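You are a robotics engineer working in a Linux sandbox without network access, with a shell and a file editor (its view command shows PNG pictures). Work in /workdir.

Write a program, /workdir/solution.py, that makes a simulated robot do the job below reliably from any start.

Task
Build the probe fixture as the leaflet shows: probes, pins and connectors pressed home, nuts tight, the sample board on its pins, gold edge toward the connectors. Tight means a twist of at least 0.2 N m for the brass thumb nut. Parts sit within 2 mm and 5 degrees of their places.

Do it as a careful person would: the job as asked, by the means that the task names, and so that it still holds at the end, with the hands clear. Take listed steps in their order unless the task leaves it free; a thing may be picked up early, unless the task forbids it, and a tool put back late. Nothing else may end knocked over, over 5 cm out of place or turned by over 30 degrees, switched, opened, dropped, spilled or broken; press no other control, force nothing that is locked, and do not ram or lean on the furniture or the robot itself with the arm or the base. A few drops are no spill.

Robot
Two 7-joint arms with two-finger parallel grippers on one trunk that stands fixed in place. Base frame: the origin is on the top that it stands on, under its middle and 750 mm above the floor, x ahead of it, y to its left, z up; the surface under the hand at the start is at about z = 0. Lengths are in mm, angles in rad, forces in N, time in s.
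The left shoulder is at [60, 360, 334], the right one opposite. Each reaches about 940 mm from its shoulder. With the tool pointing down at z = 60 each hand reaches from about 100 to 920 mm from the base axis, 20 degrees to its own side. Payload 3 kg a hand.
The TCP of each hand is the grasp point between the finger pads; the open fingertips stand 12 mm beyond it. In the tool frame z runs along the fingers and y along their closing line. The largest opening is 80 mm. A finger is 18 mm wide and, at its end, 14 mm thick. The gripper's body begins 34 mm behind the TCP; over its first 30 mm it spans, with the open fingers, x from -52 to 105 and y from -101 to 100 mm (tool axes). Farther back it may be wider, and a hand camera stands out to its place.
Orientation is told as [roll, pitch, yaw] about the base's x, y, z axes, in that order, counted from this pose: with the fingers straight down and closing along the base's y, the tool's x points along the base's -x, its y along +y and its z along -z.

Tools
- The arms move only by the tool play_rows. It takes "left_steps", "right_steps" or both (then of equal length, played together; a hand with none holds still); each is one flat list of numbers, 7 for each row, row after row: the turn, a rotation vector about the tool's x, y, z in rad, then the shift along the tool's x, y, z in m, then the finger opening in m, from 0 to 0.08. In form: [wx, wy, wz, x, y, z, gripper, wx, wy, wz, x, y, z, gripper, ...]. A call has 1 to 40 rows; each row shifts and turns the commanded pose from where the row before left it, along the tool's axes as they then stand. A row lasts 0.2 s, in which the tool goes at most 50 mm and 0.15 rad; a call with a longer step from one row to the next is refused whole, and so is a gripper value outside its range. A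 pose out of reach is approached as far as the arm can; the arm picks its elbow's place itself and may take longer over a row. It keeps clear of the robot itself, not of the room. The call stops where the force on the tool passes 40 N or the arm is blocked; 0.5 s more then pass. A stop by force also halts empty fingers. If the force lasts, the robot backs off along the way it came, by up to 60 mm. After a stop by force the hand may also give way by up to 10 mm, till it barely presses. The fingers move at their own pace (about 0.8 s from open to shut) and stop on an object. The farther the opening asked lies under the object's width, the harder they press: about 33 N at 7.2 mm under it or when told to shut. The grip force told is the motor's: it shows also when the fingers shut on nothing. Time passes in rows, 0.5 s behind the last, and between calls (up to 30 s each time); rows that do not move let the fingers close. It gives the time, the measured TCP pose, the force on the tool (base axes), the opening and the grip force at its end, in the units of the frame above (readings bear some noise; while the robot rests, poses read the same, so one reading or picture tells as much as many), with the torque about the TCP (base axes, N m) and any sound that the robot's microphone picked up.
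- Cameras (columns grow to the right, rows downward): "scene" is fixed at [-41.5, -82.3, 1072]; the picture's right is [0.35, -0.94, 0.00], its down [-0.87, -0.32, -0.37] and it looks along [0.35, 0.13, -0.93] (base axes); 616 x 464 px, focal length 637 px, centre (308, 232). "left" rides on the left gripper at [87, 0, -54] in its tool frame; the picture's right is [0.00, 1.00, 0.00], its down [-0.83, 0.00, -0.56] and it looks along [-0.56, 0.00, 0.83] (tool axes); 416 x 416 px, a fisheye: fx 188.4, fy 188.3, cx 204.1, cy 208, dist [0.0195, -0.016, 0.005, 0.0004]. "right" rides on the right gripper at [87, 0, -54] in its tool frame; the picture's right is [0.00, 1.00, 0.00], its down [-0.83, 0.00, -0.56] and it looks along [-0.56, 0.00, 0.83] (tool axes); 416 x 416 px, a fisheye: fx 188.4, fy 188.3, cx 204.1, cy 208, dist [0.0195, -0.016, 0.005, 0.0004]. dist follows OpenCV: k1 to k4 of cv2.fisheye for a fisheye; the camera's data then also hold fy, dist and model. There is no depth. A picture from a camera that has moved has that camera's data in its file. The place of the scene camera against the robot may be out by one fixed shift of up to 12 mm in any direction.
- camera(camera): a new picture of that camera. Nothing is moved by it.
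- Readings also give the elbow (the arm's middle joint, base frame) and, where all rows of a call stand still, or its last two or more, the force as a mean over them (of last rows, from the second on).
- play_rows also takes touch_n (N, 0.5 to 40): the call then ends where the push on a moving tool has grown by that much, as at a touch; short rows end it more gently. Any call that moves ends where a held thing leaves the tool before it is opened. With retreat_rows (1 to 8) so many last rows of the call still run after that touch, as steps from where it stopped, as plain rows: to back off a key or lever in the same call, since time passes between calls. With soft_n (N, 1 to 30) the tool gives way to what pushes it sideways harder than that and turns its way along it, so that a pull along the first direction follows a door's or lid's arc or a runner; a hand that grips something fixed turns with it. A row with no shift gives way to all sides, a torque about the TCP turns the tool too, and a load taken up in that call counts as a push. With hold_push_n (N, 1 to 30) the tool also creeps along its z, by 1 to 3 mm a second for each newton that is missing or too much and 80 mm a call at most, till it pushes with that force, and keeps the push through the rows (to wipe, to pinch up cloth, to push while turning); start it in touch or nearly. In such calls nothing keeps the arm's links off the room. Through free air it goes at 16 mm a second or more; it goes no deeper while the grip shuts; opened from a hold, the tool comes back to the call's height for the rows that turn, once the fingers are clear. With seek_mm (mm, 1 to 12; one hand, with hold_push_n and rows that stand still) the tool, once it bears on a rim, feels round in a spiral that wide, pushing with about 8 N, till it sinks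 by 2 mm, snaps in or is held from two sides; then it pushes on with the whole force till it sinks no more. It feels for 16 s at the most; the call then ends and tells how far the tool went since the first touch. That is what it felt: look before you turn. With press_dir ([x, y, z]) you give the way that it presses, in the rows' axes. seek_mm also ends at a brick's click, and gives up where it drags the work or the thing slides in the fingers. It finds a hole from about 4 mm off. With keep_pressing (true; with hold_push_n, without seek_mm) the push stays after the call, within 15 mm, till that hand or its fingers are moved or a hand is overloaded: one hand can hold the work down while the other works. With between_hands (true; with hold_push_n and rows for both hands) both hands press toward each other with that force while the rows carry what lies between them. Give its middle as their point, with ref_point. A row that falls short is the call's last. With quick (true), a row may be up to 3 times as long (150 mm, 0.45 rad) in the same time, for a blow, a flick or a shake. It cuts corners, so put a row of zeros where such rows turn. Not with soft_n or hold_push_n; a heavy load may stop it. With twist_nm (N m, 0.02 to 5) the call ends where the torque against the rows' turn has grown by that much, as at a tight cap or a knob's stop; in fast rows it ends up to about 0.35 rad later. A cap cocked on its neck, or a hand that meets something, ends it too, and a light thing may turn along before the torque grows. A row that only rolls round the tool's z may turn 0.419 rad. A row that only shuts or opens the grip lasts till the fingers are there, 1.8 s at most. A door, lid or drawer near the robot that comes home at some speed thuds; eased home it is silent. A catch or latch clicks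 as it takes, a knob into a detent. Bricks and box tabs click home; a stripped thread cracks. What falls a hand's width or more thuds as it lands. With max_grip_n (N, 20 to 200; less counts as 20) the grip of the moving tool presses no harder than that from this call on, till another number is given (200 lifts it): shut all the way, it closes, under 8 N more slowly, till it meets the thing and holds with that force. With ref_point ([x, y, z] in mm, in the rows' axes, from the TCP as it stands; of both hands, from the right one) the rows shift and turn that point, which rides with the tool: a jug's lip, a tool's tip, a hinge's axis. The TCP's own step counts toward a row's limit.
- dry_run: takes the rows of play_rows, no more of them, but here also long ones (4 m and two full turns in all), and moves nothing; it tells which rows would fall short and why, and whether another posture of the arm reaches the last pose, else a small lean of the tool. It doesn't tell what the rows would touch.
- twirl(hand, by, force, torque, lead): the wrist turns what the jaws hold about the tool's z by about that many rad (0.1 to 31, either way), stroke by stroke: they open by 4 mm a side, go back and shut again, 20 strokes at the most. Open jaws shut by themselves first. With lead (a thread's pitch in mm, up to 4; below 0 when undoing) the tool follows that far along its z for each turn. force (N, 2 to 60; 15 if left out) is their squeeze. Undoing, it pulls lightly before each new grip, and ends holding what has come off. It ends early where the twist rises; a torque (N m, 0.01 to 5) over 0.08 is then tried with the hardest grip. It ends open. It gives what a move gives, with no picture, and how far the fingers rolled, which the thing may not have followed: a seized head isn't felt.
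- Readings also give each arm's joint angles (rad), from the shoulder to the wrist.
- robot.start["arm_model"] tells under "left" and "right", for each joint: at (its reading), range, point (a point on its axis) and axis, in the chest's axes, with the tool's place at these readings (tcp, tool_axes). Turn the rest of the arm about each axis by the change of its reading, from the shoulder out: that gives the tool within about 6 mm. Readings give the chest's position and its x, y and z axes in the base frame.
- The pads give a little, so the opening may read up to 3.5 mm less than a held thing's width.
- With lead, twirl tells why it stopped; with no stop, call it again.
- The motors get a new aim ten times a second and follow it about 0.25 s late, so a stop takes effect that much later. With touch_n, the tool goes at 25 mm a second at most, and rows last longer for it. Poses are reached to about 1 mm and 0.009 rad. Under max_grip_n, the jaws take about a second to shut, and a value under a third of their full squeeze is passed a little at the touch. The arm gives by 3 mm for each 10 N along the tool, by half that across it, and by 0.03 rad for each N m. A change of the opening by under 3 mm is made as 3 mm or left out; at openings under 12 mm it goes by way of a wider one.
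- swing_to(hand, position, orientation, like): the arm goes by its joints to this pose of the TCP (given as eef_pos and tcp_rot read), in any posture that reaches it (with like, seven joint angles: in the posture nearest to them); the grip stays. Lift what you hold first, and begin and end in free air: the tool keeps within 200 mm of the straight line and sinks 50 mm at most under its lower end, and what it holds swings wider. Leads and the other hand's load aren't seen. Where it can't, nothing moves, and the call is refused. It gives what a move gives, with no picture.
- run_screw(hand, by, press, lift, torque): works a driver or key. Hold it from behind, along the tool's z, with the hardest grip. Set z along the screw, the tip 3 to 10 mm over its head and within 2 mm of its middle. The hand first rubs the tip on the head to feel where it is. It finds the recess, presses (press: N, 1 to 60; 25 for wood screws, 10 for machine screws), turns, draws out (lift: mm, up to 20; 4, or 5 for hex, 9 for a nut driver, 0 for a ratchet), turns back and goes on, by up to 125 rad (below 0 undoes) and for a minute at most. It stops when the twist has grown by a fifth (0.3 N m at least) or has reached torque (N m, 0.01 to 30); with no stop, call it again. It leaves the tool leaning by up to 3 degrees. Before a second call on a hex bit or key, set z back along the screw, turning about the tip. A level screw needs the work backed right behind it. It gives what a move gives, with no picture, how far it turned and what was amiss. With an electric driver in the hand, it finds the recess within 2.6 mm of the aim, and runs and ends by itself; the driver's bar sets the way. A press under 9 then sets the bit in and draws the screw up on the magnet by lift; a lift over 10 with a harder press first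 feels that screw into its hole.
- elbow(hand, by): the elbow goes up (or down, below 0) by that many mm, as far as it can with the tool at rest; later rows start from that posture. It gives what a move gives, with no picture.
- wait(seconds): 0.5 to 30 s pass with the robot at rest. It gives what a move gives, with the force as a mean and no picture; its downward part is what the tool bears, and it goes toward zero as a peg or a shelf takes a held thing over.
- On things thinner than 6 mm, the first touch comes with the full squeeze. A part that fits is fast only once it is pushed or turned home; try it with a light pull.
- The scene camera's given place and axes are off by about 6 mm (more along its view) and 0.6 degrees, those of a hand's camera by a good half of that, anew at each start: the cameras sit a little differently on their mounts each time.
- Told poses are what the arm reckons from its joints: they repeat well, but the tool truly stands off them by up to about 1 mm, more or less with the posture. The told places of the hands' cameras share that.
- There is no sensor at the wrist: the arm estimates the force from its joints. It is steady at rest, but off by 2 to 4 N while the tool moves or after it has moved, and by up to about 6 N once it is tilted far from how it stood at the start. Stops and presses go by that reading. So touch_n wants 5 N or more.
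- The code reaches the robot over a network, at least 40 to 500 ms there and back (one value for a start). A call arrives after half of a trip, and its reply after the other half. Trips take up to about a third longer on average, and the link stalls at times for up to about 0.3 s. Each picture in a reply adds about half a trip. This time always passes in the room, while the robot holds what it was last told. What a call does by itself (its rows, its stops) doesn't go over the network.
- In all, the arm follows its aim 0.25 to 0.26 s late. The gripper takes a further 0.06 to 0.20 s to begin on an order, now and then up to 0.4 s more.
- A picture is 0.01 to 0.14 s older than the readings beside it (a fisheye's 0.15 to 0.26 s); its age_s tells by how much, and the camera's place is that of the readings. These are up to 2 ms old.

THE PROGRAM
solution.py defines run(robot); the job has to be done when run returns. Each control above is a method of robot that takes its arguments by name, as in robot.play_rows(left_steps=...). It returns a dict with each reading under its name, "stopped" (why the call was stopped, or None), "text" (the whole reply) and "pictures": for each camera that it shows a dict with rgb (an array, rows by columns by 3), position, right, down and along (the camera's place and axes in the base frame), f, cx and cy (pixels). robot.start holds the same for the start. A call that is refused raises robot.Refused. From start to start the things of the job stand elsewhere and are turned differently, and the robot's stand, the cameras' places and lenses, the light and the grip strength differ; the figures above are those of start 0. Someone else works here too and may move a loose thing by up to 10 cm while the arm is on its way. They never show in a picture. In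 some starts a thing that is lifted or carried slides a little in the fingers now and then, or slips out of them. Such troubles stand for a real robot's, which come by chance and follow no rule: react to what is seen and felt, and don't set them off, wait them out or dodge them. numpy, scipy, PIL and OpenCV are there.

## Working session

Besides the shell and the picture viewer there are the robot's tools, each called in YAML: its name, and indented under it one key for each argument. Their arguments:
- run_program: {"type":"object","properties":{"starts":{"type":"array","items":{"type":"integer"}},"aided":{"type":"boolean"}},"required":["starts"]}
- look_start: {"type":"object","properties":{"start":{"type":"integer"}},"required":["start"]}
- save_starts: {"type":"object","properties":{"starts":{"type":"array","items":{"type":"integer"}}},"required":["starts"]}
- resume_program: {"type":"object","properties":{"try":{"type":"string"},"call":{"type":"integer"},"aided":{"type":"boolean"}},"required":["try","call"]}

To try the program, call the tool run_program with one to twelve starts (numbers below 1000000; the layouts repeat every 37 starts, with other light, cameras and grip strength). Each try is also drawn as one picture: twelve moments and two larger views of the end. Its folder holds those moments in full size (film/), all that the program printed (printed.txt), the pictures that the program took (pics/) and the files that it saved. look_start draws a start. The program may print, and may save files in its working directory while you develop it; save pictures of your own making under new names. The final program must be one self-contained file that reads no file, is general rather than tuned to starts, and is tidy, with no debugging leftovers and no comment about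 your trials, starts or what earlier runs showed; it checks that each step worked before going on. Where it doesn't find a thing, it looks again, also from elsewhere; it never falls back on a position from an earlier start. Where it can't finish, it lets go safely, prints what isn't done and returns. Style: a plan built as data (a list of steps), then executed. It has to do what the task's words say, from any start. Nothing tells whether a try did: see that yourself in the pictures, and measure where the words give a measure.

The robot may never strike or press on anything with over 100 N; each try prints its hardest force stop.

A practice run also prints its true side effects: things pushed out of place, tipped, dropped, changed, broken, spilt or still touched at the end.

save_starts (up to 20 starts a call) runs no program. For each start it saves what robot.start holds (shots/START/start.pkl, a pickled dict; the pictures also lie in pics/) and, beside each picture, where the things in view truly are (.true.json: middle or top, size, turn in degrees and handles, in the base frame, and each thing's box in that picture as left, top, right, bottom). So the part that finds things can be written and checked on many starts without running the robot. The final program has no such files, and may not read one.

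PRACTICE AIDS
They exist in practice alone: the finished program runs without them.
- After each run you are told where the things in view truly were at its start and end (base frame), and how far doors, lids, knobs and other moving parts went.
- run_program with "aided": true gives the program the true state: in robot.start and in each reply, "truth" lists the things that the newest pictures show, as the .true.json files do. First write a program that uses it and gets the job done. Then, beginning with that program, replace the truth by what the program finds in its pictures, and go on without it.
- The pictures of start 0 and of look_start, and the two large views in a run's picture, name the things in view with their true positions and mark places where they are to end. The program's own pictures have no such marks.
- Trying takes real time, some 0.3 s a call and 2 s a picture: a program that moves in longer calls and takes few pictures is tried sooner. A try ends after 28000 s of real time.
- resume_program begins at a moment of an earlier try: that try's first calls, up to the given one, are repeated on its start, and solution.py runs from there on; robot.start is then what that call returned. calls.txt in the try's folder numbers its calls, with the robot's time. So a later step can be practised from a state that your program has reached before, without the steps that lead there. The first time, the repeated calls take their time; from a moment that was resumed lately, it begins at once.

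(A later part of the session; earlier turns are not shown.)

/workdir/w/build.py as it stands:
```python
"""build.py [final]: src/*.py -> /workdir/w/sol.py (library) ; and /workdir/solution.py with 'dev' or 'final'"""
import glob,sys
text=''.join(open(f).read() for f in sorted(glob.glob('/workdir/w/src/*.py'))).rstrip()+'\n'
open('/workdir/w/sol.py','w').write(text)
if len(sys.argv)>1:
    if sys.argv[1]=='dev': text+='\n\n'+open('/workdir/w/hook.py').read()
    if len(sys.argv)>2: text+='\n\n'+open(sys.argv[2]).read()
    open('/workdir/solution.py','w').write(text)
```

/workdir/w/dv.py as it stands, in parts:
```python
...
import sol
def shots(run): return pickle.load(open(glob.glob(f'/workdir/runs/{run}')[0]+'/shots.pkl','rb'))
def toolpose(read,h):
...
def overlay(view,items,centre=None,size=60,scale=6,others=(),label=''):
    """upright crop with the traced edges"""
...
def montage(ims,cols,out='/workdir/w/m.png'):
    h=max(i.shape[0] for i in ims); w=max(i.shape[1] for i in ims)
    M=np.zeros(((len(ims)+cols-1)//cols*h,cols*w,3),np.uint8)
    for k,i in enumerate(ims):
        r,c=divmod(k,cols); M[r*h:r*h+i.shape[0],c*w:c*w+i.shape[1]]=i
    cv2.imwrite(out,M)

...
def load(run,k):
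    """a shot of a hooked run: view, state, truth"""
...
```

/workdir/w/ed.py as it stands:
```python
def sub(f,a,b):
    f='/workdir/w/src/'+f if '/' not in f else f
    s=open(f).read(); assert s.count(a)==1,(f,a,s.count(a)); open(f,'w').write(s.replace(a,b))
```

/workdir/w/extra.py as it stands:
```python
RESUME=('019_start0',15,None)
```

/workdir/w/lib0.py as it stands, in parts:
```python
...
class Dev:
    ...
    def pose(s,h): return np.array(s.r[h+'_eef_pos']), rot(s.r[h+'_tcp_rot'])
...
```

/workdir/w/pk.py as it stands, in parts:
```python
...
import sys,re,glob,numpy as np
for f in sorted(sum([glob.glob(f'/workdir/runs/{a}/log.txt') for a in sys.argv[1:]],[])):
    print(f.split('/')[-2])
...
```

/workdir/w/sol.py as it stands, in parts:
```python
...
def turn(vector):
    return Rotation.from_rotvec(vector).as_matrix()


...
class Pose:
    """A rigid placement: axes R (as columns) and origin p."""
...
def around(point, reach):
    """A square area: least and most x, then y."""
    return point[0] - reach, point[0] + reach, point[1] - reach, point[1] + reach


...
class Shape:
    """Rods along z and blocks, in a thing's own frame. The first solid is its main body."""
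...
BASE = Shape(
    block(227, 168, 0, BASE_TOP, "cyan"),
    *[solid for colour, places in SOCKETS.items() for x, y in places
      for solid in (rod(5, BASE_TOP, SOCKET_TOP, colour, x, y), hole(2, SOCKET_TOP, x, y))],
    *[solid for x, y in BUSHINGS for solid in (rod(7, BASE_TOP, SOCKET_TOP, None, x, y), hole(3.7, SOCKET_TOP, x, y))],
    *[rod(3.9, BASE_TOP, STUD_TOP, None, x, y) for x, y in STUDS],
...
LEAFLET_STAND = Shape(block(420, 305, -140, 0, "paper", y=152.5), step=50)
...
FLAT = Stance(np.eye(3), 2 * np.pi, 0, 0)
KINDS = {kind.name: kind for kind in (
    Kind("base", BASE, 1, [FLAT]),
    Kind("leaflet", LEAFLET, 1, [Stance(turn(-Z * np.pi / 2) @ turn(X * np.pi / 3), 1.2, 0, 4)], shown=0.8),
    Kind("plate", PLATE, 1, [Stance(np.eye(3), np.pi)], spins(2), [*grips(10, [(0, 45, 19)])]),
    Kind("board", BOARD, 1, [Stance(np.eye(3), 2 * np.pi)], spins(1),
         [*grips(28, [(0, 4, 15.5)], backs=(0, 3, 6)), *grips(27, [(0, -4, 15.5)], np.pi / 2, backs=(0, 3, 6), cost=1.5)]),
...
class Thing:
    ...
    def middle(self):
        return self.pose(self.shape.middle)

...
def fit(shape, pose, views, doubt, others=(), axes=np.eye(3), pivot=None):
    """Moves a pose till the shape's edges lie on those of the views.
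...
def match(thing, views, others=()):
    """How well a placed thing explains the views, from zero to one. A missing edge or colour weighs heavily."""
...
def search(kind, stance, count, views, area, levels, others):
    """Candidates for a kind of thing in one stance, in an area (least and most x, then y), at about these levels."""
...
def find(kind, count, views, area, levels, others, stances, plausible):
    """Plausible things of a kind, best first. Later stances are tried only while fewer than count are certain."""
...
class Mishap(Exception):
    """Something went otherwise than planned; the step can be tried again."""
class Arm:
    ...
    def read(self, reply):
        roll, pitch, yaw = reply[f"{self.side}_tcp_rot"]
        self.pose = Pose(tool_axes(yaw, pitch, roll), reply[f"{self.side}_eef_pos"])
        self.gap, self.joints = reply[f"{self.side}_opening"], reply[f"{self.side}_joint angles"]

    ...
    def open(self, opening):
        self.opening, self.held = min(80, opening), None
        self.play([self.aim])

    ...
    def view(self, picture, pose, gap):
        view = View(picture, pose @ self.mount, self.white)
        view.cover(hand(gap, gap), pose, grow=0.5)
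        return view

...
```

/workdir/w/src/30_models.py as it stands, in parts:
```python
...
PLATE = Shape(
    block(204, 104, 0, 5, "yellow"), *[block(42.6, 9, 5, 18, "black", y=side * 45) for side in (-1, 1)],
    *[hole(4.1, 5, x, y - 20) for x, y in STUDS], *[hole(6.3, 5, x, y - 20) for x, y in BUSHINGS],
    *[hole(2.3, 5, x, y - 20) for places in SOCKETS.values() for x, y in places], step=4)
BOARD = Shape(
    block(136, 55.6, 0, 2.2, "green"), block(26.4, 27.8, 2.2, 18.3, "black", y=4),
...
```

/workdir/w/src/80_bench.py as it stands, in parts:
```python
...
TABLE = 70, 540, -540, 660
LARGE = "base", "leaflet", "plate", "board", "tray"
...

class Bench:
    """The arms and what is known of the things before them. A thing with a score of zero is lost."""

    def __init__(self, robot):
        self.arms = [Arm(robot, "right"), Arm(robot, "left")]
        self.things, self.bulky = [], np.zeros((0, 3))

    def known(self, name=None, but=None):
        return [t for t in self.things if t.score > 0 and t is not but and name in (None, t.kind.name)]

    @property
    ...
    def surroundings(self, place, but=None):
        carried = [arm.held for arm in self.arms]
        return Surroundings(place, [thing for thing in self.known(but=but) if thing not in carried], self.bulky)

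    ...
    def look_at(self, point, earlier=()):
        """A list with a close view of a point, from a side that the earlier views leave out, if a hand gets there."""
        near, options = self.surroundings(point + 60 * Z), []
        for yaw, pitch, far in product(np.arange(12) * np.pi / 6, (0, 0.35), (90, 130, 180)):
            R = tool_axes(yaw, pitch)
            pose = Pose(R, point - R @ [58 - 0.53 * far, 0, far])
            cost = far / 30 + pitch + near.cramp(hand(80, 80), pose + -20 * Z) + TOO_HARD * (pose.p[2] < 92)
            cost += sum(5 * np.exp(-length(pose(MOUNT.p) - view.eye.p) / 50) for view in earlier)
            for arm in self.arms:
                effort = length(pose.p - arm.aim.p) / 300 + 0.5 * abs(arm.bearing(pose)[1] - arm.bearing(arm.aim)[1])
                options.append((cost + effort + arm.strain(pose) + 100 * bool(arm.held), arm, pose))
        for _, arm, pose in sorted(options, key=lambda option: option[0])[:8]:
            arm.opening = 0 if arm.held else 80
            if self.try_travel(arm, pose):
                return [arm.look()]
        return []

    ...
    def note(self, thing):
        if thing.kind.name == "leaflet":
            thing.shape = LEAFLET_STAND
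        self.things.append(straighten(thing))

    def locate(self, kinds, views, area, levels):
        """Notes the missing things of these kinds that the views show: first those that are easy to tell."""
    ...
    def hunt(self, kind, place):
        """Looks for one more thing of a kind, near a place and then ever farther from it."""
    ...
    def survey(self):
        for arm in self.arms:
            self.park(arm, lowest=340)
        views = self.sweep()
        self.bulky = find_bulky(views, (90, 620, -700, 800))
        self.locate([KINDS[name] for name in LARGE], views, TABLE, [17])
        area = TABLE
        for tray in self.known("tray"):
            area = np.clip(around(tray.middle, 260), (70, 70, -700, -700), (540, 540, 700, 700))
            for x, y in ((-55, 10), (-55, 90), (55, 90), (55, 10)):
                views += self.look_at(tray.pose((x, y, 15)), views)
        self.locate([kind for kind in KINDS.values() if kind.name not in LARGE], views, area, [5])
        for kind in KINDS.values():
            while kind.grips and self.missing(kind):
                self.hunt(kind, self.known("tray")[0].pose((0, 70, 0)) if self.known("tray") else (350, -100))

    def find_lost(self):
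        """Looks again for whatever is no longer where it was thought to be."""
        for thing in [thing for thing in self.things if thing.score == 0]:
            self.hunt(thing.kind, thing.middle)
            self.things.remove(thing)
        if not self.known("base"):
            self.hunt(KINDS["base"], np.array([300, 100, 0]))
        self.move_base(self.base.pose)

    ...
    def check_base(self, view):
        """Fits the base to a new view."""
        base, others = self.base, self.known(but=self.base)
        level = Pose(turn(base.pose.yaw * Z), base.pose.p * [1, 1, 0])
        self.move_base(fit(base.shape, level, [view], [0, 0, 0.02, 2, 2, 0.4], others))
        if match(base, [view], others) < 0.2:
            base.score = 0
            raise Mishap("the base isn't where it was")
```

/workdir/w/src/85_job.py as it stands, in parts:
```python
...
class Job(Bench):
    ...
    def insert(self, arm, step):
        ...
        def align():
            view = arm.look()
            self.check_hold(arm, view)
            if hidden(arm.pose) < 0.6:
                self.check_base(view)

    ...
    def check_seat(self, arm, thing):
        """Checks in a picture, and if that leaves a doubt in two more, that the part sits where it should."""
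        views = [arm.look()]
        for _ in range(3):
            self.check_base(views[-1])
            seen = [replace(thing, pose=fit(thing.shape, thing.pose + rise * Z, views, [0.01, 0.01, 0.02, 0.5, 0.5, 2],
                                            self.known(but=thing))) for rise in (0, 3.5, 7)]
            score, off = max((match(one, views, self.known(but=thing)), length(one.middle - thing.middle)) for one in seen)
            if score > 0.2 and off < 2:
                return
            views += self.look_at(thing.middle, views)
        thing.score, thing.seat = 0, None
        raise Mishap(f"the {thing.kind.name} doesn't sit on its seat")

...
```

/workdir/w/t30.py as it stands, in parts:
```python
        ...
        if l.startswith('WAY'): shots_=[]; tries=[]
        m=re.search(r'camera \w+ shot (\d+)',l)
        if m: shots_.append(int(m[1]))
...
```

```bash
cd /workdir/w; sed -n '80,200p' dv.py; cat > e.py <<'E'
from ed import sub
s=open('src/80_bench.py').read()
a=s.index('    def find_lost(self):')
s=s[:a]+'''    def assembly(self, but=None):
        """The base with what is seated on it, as one kind of thing. Once the plate is on, that is its main body."""
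        parts = sorted((t for t in self.things if t.seat and t is not but), key=lambda part: part.kind.name != "plate")
        solids = [solid._replace(middle=tuple(part.seat(solid.middle))) for part in parts for solid in part.shape.solids]
        covered = any(part.kind.name == "plate" for part in parts)
        return replace(KINDS["base"], shape=Shape(*solids[:covered], *BASE.solids, *solids[covered:], step=4))

    def find_lost(self):
        """Looks again for whatever is no longer where it was thought to be."""
        for thing in sorted((t for t in self.things if t.score == 0), key=lambda thing: thing.kind.name != "base"):
            self.hunt(self.assembly() if thing.kind.name == "base" else thing.kind, thing.middle)
            self.things.remove(thing)
            self.move_base(self.base.pose)

    def move_base(self, pose):
        self.base.pose = pose
        for thing in self.things:
            if thing.seat:
                thing.pose = pose @ thing.seat

    def check_base(self, view, but=None):
        """Fits the base, and what is seated on it, to a new view."""
        kind, others = self.assembly(but), [t for t in self.known(but=self.base) if t is but or not t.seat]
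        level = Pose(turn(self.base.pose.yaw * Z), self.base.pose.p * [1, 1, 0])
        whole = Thing(kind.shape, fit(kind.shape, level, [view], [0, 0, 0.02, 2, 2, 0.4], others), kind)
        if match(whole, [view], others) < 0.2:
            self.base.score = 0
            raise Mishap("the base isn't where it was")
        self.move_base(whole.pose)


'''
open('src/80_bench.py','w').write(s)
sub('80_bench.py','''        return [t for t in self.things if t.score > 0 and t is not but and name in (None, t.kind.name)]
''','''        adrift = not any(t.score > 0 and t.kind.name == "base" for t in self.things)
        return [t for t in self.things if t.score > 0 and not (t.seat and adrift) and t is not but and name in (None, t.kind.name)]
''')
sub('80_bench.py','''        if thing.kind.name == "leaflet":
            thing.shape = LEAFLET_STAND
''','''        thing.kind = KINDS[thing.kind.name]
        thing.shape = LEAFLET_STAND if thing.kind.name == "leaflet" else thing.kind.shape
''')
sub('80_bench.py','''TOO_HARD * (pose.p[2] < 92)''','''TOO_HARD * (pose.p[2] < lowest)''')
sub('80_bench.py','''        near, options = self.surroundings(point + 60 * Z), []
''','''        near, options, lowest = self.surroundings(point + 60 * Z), [], 92 if self.known("base") else 120
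''')
sub('80_bench.py','''        self.locate([KINDS[name] for name in LARGE], views, TABLE, [17])
''','''        self.locate([KINDS[name] for name in LARGE], views, TABLE, [17])
        if not self.known("base"):
            self.hunt(KINDS["base"], (300, 100))
''')
sub('85_job.py','self.check_base(views[-1])','self.check_base(views[-1], thing)')
E
python3 e.py; python3 build.py; cat > t42.py <<'E'
from dv import *
import time,re
for run in sys.argv[1:]:
  log=open(glob.glob(f'/workdir/runs/{run}')[0]+'/log.txt').read().split('\n')
  ks=[]; k=None
  for l in log:
    m=re.search(r'shot (\d+)',l)
    if m: k=int(m.group(1))
    if 'check_base' in l: ks.append((k,l))
  E=[]
  for k,l in ks:
    s=load(run,k); b=Bench.__new__(Bench); b.things=s.things
    base=b.base; others=b.known(but=base)
    held=[t for t in others if not t.seat and t.middle[2]>60]
    lev=Pose(turn(base.pose.yaw*Z),base.pose.p*[1,1,0])
    p0=fit(base.shape,lev,[s.view],[0,0,.02,2,2,.4],others); s0=match(replace(base,pose=p0),[s.view],others)
    t=time.time(); kind=b.assembly(); o=[t for t in others if not t.seat]
    p1=fit(kind.shape,lev,[s.view],[0,0,.02,2,2,.4],o); s1=match(Thing(kind.shape,p1,kind),[s.view],o); t=time.time()-t
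    bad=max(match(Thing(kind.shape,fit(kind.shape,lev+d,[s.view],[0,0,.02,2,2,.4],o),kind),[s.view],o) for d in ([15,0,0],[0,15,0],[-28,0,0]))
    E.append([*p0.p,*p1.p])
    print(k,s.side[0],sum(1 for t in others if t.seat),f'{s0:.2f} {s1:.2f} bad {bad:.2f}',np.round(p0.p,1),np.round(p1.p-p0.p,1),f'{t:.1f}s')
E
OMP_NUM_THREADS=1 python3 t42.py 022_start0 020_start0 019_start1
```

```text
def truth(run):
    S=shots(run); T={}
    for s in S:
        for t in s['truth'] or []: T[(t['name'],tuple(t['centre']))]=t
    return list(T.values())

NAMES={'fixture base':'base','white spacer':'spacer','guide plate':'plate','green sample board':'board','locating pin':'pin','brass thumb nut':'nut'}
def descr(sh,po):
    c=po((sh.cloud.min(0)+sh.cloud.max(0))/2)
    return f"({c[0]:.1f},{c[1]:.1f},{c[2]:.1f}) tilt {np.degrees(np.arccos(np.clip(po.R[2,2],-1,1))):.0f} yaw {np.degrees(po.yaw):.0f}"
def load(run,k):
    """a shot of a hooked run: view, state, truth"""
    import types
    s=pickle.load(open(glob.glob(f'/workdir/runs/{run}')[0]+f'/shots/{k}.pkl','rb')); U=lambda p:None if p is None else Pose(*p)
    d=s['state']['arms'][s['side']=='left']; tool=U(s['pose'])
    v=View(s['pic'],tool@U(d['mount']),d['white'] if d['white'] is not None else (190,)*3); v.cover(hand(s['gap'],s['gap']),tool,grow=0.5); v.T=tool
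    things=[Thing(LEAFLET_STAND if n=='leaflet' else KINDS[n].shape,U(p),KINDS[n],st and Stance(*st),sc,U(se)) for n,p,st,sc,se in s['state']['things']]
    return types.SimpleNamespace(view=v,tool=tool,things=things,held=None if d['held'] is None else things[d['held']],grip=d['grip'] and Grip(U(d['grip'][0]),*d['grip'][1:]),truth=s['truth'],gap=s['gap'],n=s['n'],side=s['side'],mount=U(d['mount']),pic=s['pic'])
1 l 14 0.51 0.41 bad 0.04 [3.157e+02 1.297e+02 1.000e-01] [ 0.  -0.  -0.1] 0.4s
3 l 15 0.46 0.49 bad 0.09 [3.152e+02 1.293e+02 2.000e-01] [0.3 0.6 0.7] 0.4s
5 l 15 0.20 0.46 bad 0.11 [315.7 129.3   0. ] [ 0.4  0.2 -0. ] 0.4s
1 l 14 0.51 0.41 bad 0.04 [315.7 129.4   0. ] [ 0.2  0.  -0. ] 0.4s
3 l 15 0.45 0.50 bad 0.09 [3.150e+02 1.289e+02 2.000e-01] [0.3 0.6 0.8] 0.5s
5 l 15 0.24 0.45 bad 0.11 [ 3.161e+02  1.301e+02 -1.000e-01] [-0.1 -0.6  0.3] 0.4s
6 l 15 0.35 0.42 bad 0.08 [316.3 129.6  -0. ] [-0.2 -0.2  0.6] 0.4s
7 l 16 0.37 0.48 bad 0.08 [3.165e+02 1.295e+02 1.000e-01] [ 0.  -0.1  0.8] 0.4s
8 l 16 0.31 0.48 bad 0.07 [315.8 129.2   0. ] [0.4 0.3 0.4] 0.5s
19 r 0 0.64 0.64 bad 0.04 [ 3.154e+02  1.650e+02 -1.000e-01] [0. 0. 0.] 0.1s
20 r 0 0.67 0.67 bad 0.05 [314.8 165.1   0. ] [0. 0. 0.] 0.1s
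21 r 0 0.67 0.67 bad 0.05 [3.151e+02 1.655e+02 1.000e-01] [0. 0. 0.] 0.1s
22 r 0 0.67 0.67 bad 0.05 [315.2 165.3   0. ] [0. 0. 0.] 0.1s
26 r 0 0.64 0.64 bad 0.04 [ 3.154e+02  1.648e+02 -1.000e-01] [0. 0. 0.] 0.1s
27 r 0 0.66 0.66 bad 0.05 [3.149e+02 1.652e+02 1.000e-01] [0. 0. 0.] 0.1s
28 r 1 0.65 0.64 bad 0.04 [315.2 165.1   0. ] [0. 0. 0.] 0.1s
30 l 1 0.58 0.56 bad 0.03 [ 3.149e+02  1.642e+02 -1.000e-01] [-0.  0. -0.] 0.1s
31 l 1 0.66 0.62 bad 0.04 [314.7 164.5  -0. ] [ 0.  0. -0.] 0.1s
32 l 2 0.67 0.61 bad 0.04 [ 3.149e+02  1.644e+02 -2.000e-01] [ 0.  0. -0.] 0.1s
36 r 2 0.61 0.59 bad 0.03 [3.155e+02 1.654e+02 3.000e-01] [ 0. -0.  0.] 0.1s
37 r 2 0.58 0.58 bad 0.03 [3.152e+02 1.651e+02 2.000e-01] [0. 0. 0.] 0.1s
38 r 3 0.60 0.58 bad 0.03 [315.2 165.3   0.5] [0. 0. 0.] 0.2s
40 r 3 0.62 0.57 bad 0.04 [ 3.157e+02  1.649e+02 -2.000e-01] [-0.  0. -0.] 0.1s
41 r 3 0.55 0.52 bad 0.05 [3.151e+02 1.650e+02 2.000e-01] [-0.  0. -0.] 0.1s
42 r 4 0.58 0.53 bad 0.06 [ 3.152e+02  1.650e+02 -2.000e-01] [-0.  0.  0.] 0.1s
44 r 4 0.64 0.59 bad 0.04 [3.152e+02 1.655e+02 3.000e-01] [-0.  0. -0.] 0.1s
45 r 4 0.57 0.53 bad 0.03 [314.6 165.3   0.8] [-0.  0. -0.] 0.1s
46 r 5 0.60 0.54 bad 0.03 [314.9 165.3   0.4] [-0. -0. -0.] 0.1s
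48 l 5 0.63 0.54 bad 0.04 [ 3.147e+02  1.643e+02 -1.000e-01] [-0.1  0.  -0.2] 0.1s
49 l 5 0.62 0.53 bad 0.05 [ 3.148e+02  1.645e+02 -3.000e-01] [-0.1 -0.   0. ] 0.2s
50 l 6 0.61 0.54 bad 0.04 [ 3.148e+02  1.644e+02 -3.000e-01] [-0.1 -0.   0. ] 0.2s
51 l 6 0.44 0.45 bad 0.01 [315.5 164.7  -0.5] [-0.1 -0.  -0.1] 0.2s
53 l 6 0.56 0.47 bad 0.07 [ 3.147e+02  1.647e+02 -1.000e-01] [ 0. -0.  0.] 0.2s
54 l 6 0.59 0.58 bad 0.08 [ 3.147e+02  1.646e+02 -2.000e-01] [-0. -0. -0.] 0.2s
55 l 7 0.54 0.49 bad 0.11 [ 3.147e+02  1.648e+02 -1.000e-01] [-0.  -0.1  0. ] 0.3s
57 l 7 0.63 0.53 bad 0.03 [314.7 164.   -0.4] [-0.   0.1 -0.1] 0.2s
58 l 7 0.63 0.52 bad 0.03 [314.8 164.3  -0.4] [-0.1  0.1 -0.1] 0.2s
59 l 8 0.63 0.53 bad 0.05 [315.  164.1  -0.4] [-0.1  0.1 -0.1] 0.2s
61 r 8 0.53 0.48 bad 0.03 [315.4 164.6  -0. ] [ 0.   0.1 -0.1] 0.2s
62 r 8 0.47 0.43 bad 0.03 [3.150e+02 1.654e+02 2.000e-01] [-0.  -0.   0.1] 0.2s
63 r 9 0.48 0.42 bad 0.03 [3.150e+02 1.651e+02 2.000e-01] [ 0.   0.1 -0. ] 0.2s
65 r 9 0.51 0.48 bad 0.04 [ 3.153e+02  1.650e+02 -1.000e-01] [-0.  -0.1 -0.1] 0.2s
66 r 9 0.41 0.38 bad 0.04 [3.154e+02 1.650e+02 2.000e-01] [-0.   0.   0.1] 0.2s
67 r 9 0.44 0.38 bad 0.04 [3.150e+02 1.652e+02 2.000e-01] [-0.  0.  0.] 0.2s
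68 r 10 0.47 0.41 bad 0.05 [3.151e+02 1.649e+02 2.000e-01] [-0.   0.1 -0.1] 0.3s
70 r 10 0.54 0.42 bad 0.04 [315.3 164.9  -0. ] [-0.1 -0.1  0.3] 0.3s
71 r 10 0.49 0.42 bad 0.04 [3.151e+02 1.649e+02 1.000e-01] [-0.2 -0.1  0.2] 0.3s
72 r 11 0.49 0.38 bad 0.04 [315.  165.3   0. ] [-0.1 -0.1  0.2] 0.3s
74 r 11 0.53 0.49 bad 0.08 [3.157e+02 1.647e+02 2.000e-01] [-0.  -0.   0.2] 0.3s
75 r 11 0.55 0.48 bad 0.11 [315.5 164.8  -0. ] [-0.1 -0.   0.1] 0.3s
76 r 12 0.51 0.31 bad 0.07 [3.153e+02 1.646e+02 3.000e-01] [ 0.  -0.   0.2] 0.3s
77 r 12 0.46 0.36 bad 0.08 [3.145e+02 1.649e+02 1.000e-01] [-0.1 -0.1  0.2] 0.3s
79 l 12 0.51 0.37 bad 0.03 [ 3.145e+02  1.644e+02 -2.000e-01] [0.  0.  0.2] 0.4s
80 l 12 0.45 0.37 bad 0.03 [ 3.155e+02  1.641e+02 -2.000e-01] [-0.1  0.2  0.3] 0.3s
81 l 13 0.44 0.35 bad 0.03 [ 3.148e+02  1.642e+02 -1.000e-01] [0.1 0.3 0.2] 0.3s
83 r 13 0.55 0.38 bad 0.03 [ 3.149e+02  1.649e+02 -1.000e-01] [0.1 0.  0.1] 0.3s
84 r 13 0.58 0.35 bad 0.03 [315.  164.8  -0. ] [0.  0.1 0. ] 0.3s
85 r 14 0.57 0.33 bad 0.03 [315. 165.  -0.] [-0.  -0.   0.1] 0.3s
87 l 14 0.00 0.00 bad 0.00 [315.4 165.    0. ] [0. 0. 0.] 0.3s
```

```bash
cd /workdir/w; cat > e.py <<'E'
from ed import sub
s=open('src/80_bench.py').read()
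a=s.index('    def assembly(self'); b=s.index('    def find_lost')
s=s[:a]+'''    def fixture(self, but=None):
        """The kind of thing that the base looks like by now."""
        covered = any(t.seat and t.kind.name == "plate" and t is not but for t in self.things)
        return replace(KINDS["base"], shape=COVERED_BASE if covered else BASE)

'''+s[b:]
open('src/80_bench.py','w').write(s)
sub('80_bench.py','self.assembly() if','self.fixture() if')
sub('80_bench.py','''        """Fits the base, and what is seated on it, to a new view."""
        kind, others = self.assembly(but), [t for t in self.known(but=self.base) if t is but or not t.seat]
''','''        """Fits the base to a new view."""
        kind = self.fixture(but)
        others = [t for t in self.known(but=self.base) if kind.shape is BASE or t.kind.name != "plate"]
''')
sub('30_models.py','''BOARD = Shape(''','''COVERED_BASE = Shape(*[s._replace(middle=np.add(s.middle, (0, 20, 64))) for s in PLATE.solids], *BASE.solids, step=4)
BOARD = Shape(''')
E
python3 e.py; python3 build.py; sed -i 's/kind=b.assembly(); o=\[t for t in others if not t.seat\]/kind=b.fixture(); o=[t for t in others if kind.shape is BASE or t.kind.name!="plate"]/' t42.py; OMP_NUM_THREADS=1 python3 t42.py 022_start0 020_start0; cat > t43.py <<'E'
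from dv import *
import time
def go(run,ks,shape):
    S=[load(run,k) for k in ks]; V=[s.view for s in S]; base=[t for t in S[0].things if t.kind.name=='base'][0]
    kind=replace(KINDS['base'],shape=shape); t=time.time()
    F=find(kind,1,V,around(base.middle+[30,-40,0],100),[12],[],kind.stances,lambda t:True)
    print(run,ks,np.round(base.pose.p,1),round(base.pose.yaw,3),[(round(f.score,2),np.round(f.pose.p,1),round(f.pose.yaw,3)) for f in F],f'{time.time()-t:.1f}s')
go('022_start0',[6,7],COVERED_BASE); go('022_start0',[8,9,10,11],COVERED_BASE); go('022_start0',[22,23,24],COVERED_BASE)
go('019_start1',[88,89],BASE); go('019_start1',[90,91,92,93],BASE); go('019_start0',[66,67],BASE)
E
OMP_NUM_THREADS=1 python3 t43.py; grep -A12 "DO hunt" ../runs/019_start0/log.txt | grep camera | head -5
```

```text
1 l 14 0.51 0.51 bad 0.04 [3.157e+02 1.297e+02 1.000e-01] [0. 0. 0.] 0.0s
3 l 15 0.46 0.60 bad 0.11 [3.152e+02 1.293e+02 2.000e-01] [0.3 0.7 0.7] 0.1s
5 l 15 0.20 0.56 bad 0.13 [315.7 129.3   0. ] [0.5 0.4 0.1] 0.1s
1 l 14 0.51 0.51 bad 0.04 [315.7 129.4   0. ] [0. 0. 0.] 0.0s
3 l 15 0.45 0.61 bad 0.12 [3.150e+02 1.289e+02 2.000e-01] [0.4 0.7 0.8] 0.1s
5 l 15 0.24 0.48 bad 0.12 [ 3.161e+02  1.301e+02 -1.000e-01] [ 0.1 -0.2  0.5] 0.1s
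6 l 15 0.35 0.55 bad 0.11 [316.3 129.6  -0. ] [-0.1 -0.   0.6] 0.1s
7 l 16 0.37 0.54 bad 0.11 [3.165e+02 1.295e+02 1.000e-01] [ 0.  -0.   0.7] 0.0s
8 l 16 0.31 0.60 bad 0.13 [315.8 129.2   0. ] [0.7 0.3 0.4] 0.0s
022_start0 [6, 7] [315.7 129.3   0. ] -2.998 [(np.float64(0.46), array([317. , 130.1,   0.7]), np.float64(-3.005))] 1.2s
022_start0 [8, 9, 10, 11] [315.7 129.3   0. ] -2.998 [(np.float64(0.37), array([316.7, 130. ,   0.4]), np.float64(-3.005))] 1.7s
022_start0 [22, 23, 24] [315.7 129.3   0. ] -2.998 [(np.float64(0.34), array([317.2, 129.6,  -0. ]), np.float64(-3.002))] 1.4s
019_start1 [88, 89] [315.4 165.    0. ] -1.565 [] 1.1s
019_start1 [90, 91, 92, 93] [315.4 165.    0. ] -1.565 [] 1.9s
019_start0 [66, 67] [315.7 129.7  -0. ] -2.999 [] 0.7s
  #375 707s camera right shot 77
  #380 716s camera right shot 78
  #383 724s camera right shot 79
```

```bash
cd /workdir/w; cat > t43.py <<'E'
from dv import *
import time
def go(run,ks,shape):
    S=[load(run,k) for k in ks]; V=[s.view for s in S]; base=[t for t in S[0].things if t.kind.name=='base'][0]
    kind=replace(KINDS['base'],shape=shape); t=time.time()
    F=search(kind,FLAT,1,V,around(base.middle+[30,-40,0],100),[12],[])
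    print(run,ks,np.round(base.pose.p,1),round(base.pose.yaw,3),'true score',round(match(base,V),2),round(match(base,V,[t for t in S[0].things if t.seat]),2),[(round(f.score,2),np.round(f.pose.p,1),round(f.pose.yaw,3)) for f in F],f'{time.time()-t:.1f}s')
    return V,base
V,b=go('019_start1',[88,89],BASE); go('019_start1',[90,91,92,93],BASE); V2,b2=go('019_start0',[77,78],BASE)
montage([overlay(v,[(BASE,b.pose)],scale=1.5) for v in V]+[overlay(v,[(BASE,b2.pose)],scale=1.5) for v in V2],2)
E
OMP_NUM_THREADS=1 python3 t43.py
```

```text
019_start1 [88, 89] [315.4 165.    0. ] -1.565 true score 0.26 0.48 [(np.float64(0.27), array([315.2, 165.2,  -0. ]), np.float64(-1.57)), (np.float64(0.08), array([3.551e+02, 1.652e+02, 2.000e-01]), np.float64(1.572)), (np.float64(0.02), array([3.204e+02, 1.650e+02, 3.000e-01]), np.float64(1.525)), (np.float64(0.15), array([ 3.159e+02,  1.647e+02, -2.000e-01]), np.float64(-1.522))] 1.3s
019_start1 [90, 91, 92, 93] [315.4 165.    0. ] -1.565 true score 0.21 0.43 [(np.float64(0.22), array([3.151e+02, 1.650e+02, 1.000e-01]), np.float64(-1.57)), (np.float64(0.11), array([355.2, 165.1,   0.4]), np.float64(1.573)), (np.float64(0.04), array([3.095e+02, 1.424e+02, 2.000e-01]), np.float64(-1.74)), (np.float64(0.06), array([ 3.153e+02,  1.640e+02, -1.000e-01]), np.float64(-1.401))] 2.2s
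019_start0 [77, 78] [315.4 129.1   0. ] -3.001 true score 0.16 0.26 [(np.float64(0.27), array([317.2, 129.3,  -0.4]), np.float64(-3.003)), (np.float64(0.07), array([3.226e+02, 8.990e+01, 1.000e-01]), np.float64(0.139)), (np.float64(0.03), array([ 3.178e+02,  1.237e+02, -2.000e-01]), np.float64(0.13)), (np.float64(0.04), array([325.5, 151.1,  -0.6]), np.float64(2.904))] 1.2s
```

View /workdir/w/m.png

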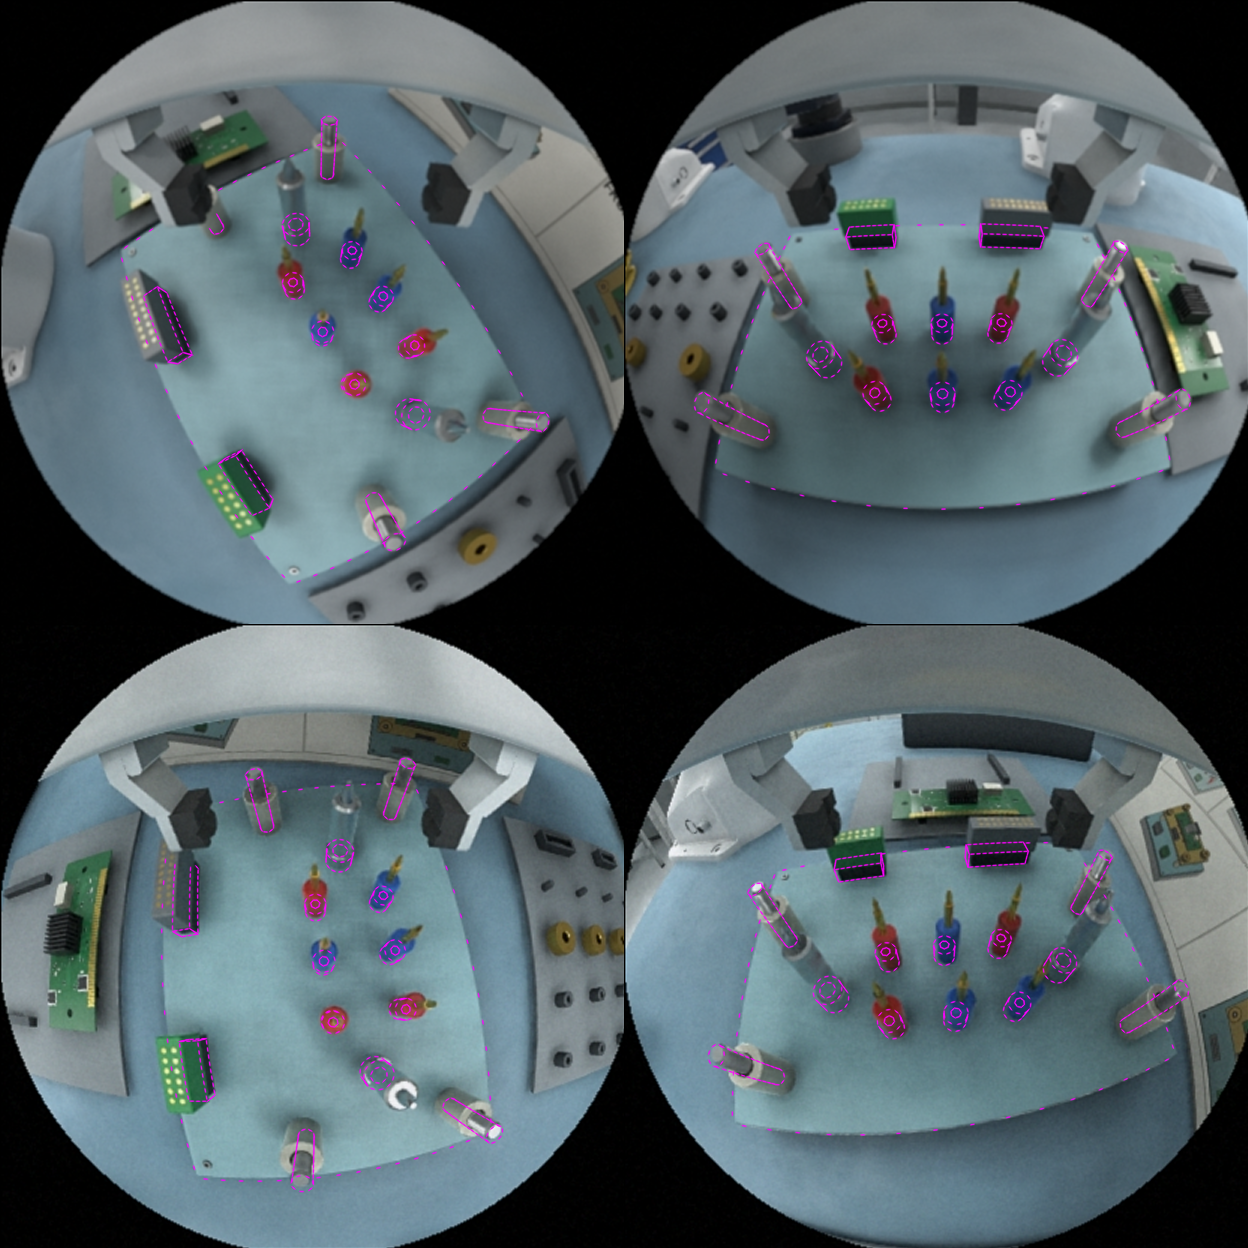

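```bash
cd /workdir/w; cat > e.py <<'E'
from ed import sub
s=open('src/80_bench.py').read()
a=s.index('    def fixture(self'); b=s.index('    def find_lost')
s=s[:a]+s[b:]
open('src/80_bench.py','w').write(s)
sub('80_bench.py','''            self.hunt(self.fixture() if thing.kind.name == "base" else thing.kind, thing.middle)
''','''            self.hunt(assembly([t for t in self.things if t.seat]) if thing.kind.name == "base" else thing.kind, thing.middle)
''')
sub('80_bench.py','''        kind = self.fixture(but)
        others = [t for t in self.known(but=self.base) if kind.shape is BASE or t.kind.name != "plate"]
''','''        cover = [plate for plate in self.known("plate", but) if plate.seat]
        kind, others = assembly(cover), [t for t in self.known(but=self.base) if t not in cover]
''')
sub('80_bench.py','''class Bench:
''','''def assembly(parts):
    """The base with these parts seated on it, as one kind of thing. Where the plate is on, that is its main body."""
    parts = sorted(parts, key=lambda part: part.kind.name != "plate")
    solids = [solid._replace(middle=part.seat(solid.middle)) for part in parts for solid in part.shape.solids]
    first = sum(part.kind.name == "plate" for part in parts)
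    return replace(KINDS["base"], shape=Shape(*solids[:first], *BASE.solids, *solids[first:], step=4), shown=1 - len(parts) / 60)


class Bench:
''')
s=open('src/30_models.py').read()
s=''.join(l for l in s.splitlines(True) if not l.startswith('COVERED_BASE'))
open('src/30_models.py','w').write(s)
E
python3 e.py; python3 build.py;  cat > t43.py <<'E'
from dv import *
import time
def go(run,ks):
    S=[load(run,k) for k in ks]; V=[s.view for s in S]; base=[t for t in S[0].things if t.kind.name=='base'][0]
    kind=assembly([t for t in S[0].things if t.seat]); t=time.time()
    F=search(kind,FLAT,1,V,around(base.middle+[30,-40,0],100),[12],[])
    print(run,ks,np.round(base.pose.p,1),round(base.pose.yaw,3),[(round(float(f.score),2),np.round(f.pose.p).tolist(),round(float(f.pose.yaw),3)) for f in F],f'{time.time()-t:.1f}s')
go('019_start1',[88,89]); go('019_start1',[90,91,92,93]); go('019_start0',[77,78])
go('022_start0',[6,7]); go('022_start0',[8,9,10,11]); go('022_start0',[22,23,24])
E
OMP_NUM_THREADS=1 python3 t43.py;  python3 build.py dev extra.py
```

```text
019_start1 [88, 89] [315.4 165.    0. ] -1.565 [(0.47, [315.0, 165.0, 0.0], -1.57), (0.47, [315.0, 165.0, 0.0], -1.57), (0.17, [355.0, 165.0, 0.0], 1.572), (0.07, [311.0, 165.0, 0.0], -1.666)] 2.6s
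019_start1 [90, 91, 92, 93] [315.4 165.    0. ] -1.565 [(0.46, [315.0, 165.0, 0.0], -1.572), (0.2, [355.0, 165.0, 0.0], 1.568), (0.1, [312.0, 161.0, 0.0], -1.651), (0.39, [315.0, 165.0, 0.0], -1.559)] 4.5s
019_start0 [77, 78] [315.4 129.1   0. ] -3.001 [(0.49, [317.0, 129.0, -0.0], -3.003), (0.2, [323.0, 90.0, -0.0], 0.138), (0.07, [318.0, 128.0, -0.0], -2.879), (0.06, [307.0, 124.0, -0.0], 3.141)] 2.9s
022_start0 [6, 7] [315.7 129.3   0. ] -2.998 [(0.57, [317.0, 130.0, 1.0], -3.005), (0.22, [319.0, 131.0, 0.0], -2.952), (0.24, [322.0, 90.0, 1.0], 0.138), (0.06, [266.0, 135.0, 0.0], -3.131)] 2.2s
022_start0 [8, 9, 10, 11] [315.7 129.3   0. ] -2.998 [(0.55, [317.0, 130.0, 0.0], -3.005), (0.25, [319.0, 131.0, 0.0], -2.956), (0.31, [322.0, 90.0, 1.0], 0.136), (0.11, [318.0, 129.0, 0.0], 3.115)] 3.4s
022_start0 [22, 23, 24] [315.7 129.3   0. ] -2.998 [(0.57, [317.0, 129.0, -0.0], -3.004), (0.06, [333.0, 161.0, 0.0], -2.503), (0.37, [318.0, 130.0, -0.0], -2.981), (0.13, [312.0, 127.0, 0.0], -3.093)] 3.7s
```

resume_program:
  try: "019_start0"
  call: 361
  aided: true

```text
start 0: the program ran to its end; ended at 1518 s after 375 calls; force stops 4, the hardest at 43 N; side effects: none; picture: runs/023_start0/film.png
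truly, at the start (base frame, mm): fixture base middle [316.0, 130.0, 40.0], turned -172.0 degrees; white spacer middle [412.0, -135.0, 22.0], turned 73.0 degrees; white spacer middle [377.0, -108.0, 22.0], turned -92.0 degrees; white spacer middle [375.0, -158.0, 22.0], turned -92.0 degrees; white spacer middle [398.0, -227.0, 22.0], turned -39.0 degrees; guide plate middle [403.0, 441.0, 25.0], turned -176.0 degrees; green sample board middle [332.0, 311.0, 28.0], turned 6.0 degrees; red probe middle [237.0, -153.0, 32.0], turned -92.0 degrees; blue probe middle [240.0, -53.0, 32.0], turned -92.0 degrees; red probe middle [283.0, -155.0, 32.0], turned -92.0 degrees; blue probe middle [239.0, -103.0, 32.0], turned -92.0 degrees; blue probe middle [285.0, -105.0, 32.0], turned -92.0 degrees; red probe middle [286.0, -55.0, 32.0], turned -92.0 degrees; locating pin middle [235.0, -203.0, 38.0], turned -92.0 degrees; locating pin middle [281.0, -205.0, 38.0], turned -92.0 degrees; grey connector middle [423.0, -89.0, 25.0], turned -92.0 degrees
truly, at the end (base frame, mm): fixture base middle [308.0, 138.0, 40.0], turned -177.0 degrees; white spacer middle [397.0, 85.0, 48.0], turned -9.0 degrees; guide plate middle [309.0, 119.0, 72.0], turned -177.0 degrees; green sample board middle [308.0, 118.0, 92.0], turned -177.0 degrees; red probe middle [280.0, 134.0, 59.0], turned -118.0 degrees; blue probe middle [308.0, 135.0, 59.0], turned -12.0 degrees; red probe middle [282.0, 100.0, 59.0], turned -58.0 degrees; blue probe middle [309.0, 101.0, 59.0], turned -161.0 degrees; blue probe middle [337.0, 103.0, 59.0], turned -13.0 degrees; red probe middle [336.0, 137.0, 59.0], turned -27.0 degrees; locating pin middle [365.0, 121.0, 65.0], turned -135.0 degrees; locating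 pin middle [253.0, 115.0, 65.0], turned -120.0 degrees; grey connector middle [349.0, 206.0, 52.0], turned 3.0 degrees; green connector middle [259.0, 202.0, 51.0], turned 3.0 degrees; brass thumb nut middle [225.0, 76.0, 76.0], turned -72.0 degrees; brass thumb nut middle [221.0, 151.0, 76.0], turned -35.0 degrees
the nut at (86, 58): the nut didn't go home.
the nut at (86, 58): the base isn't where it was.
the nut at (86, 58): the left arm was stopped on its way.
The fixture is built.
```

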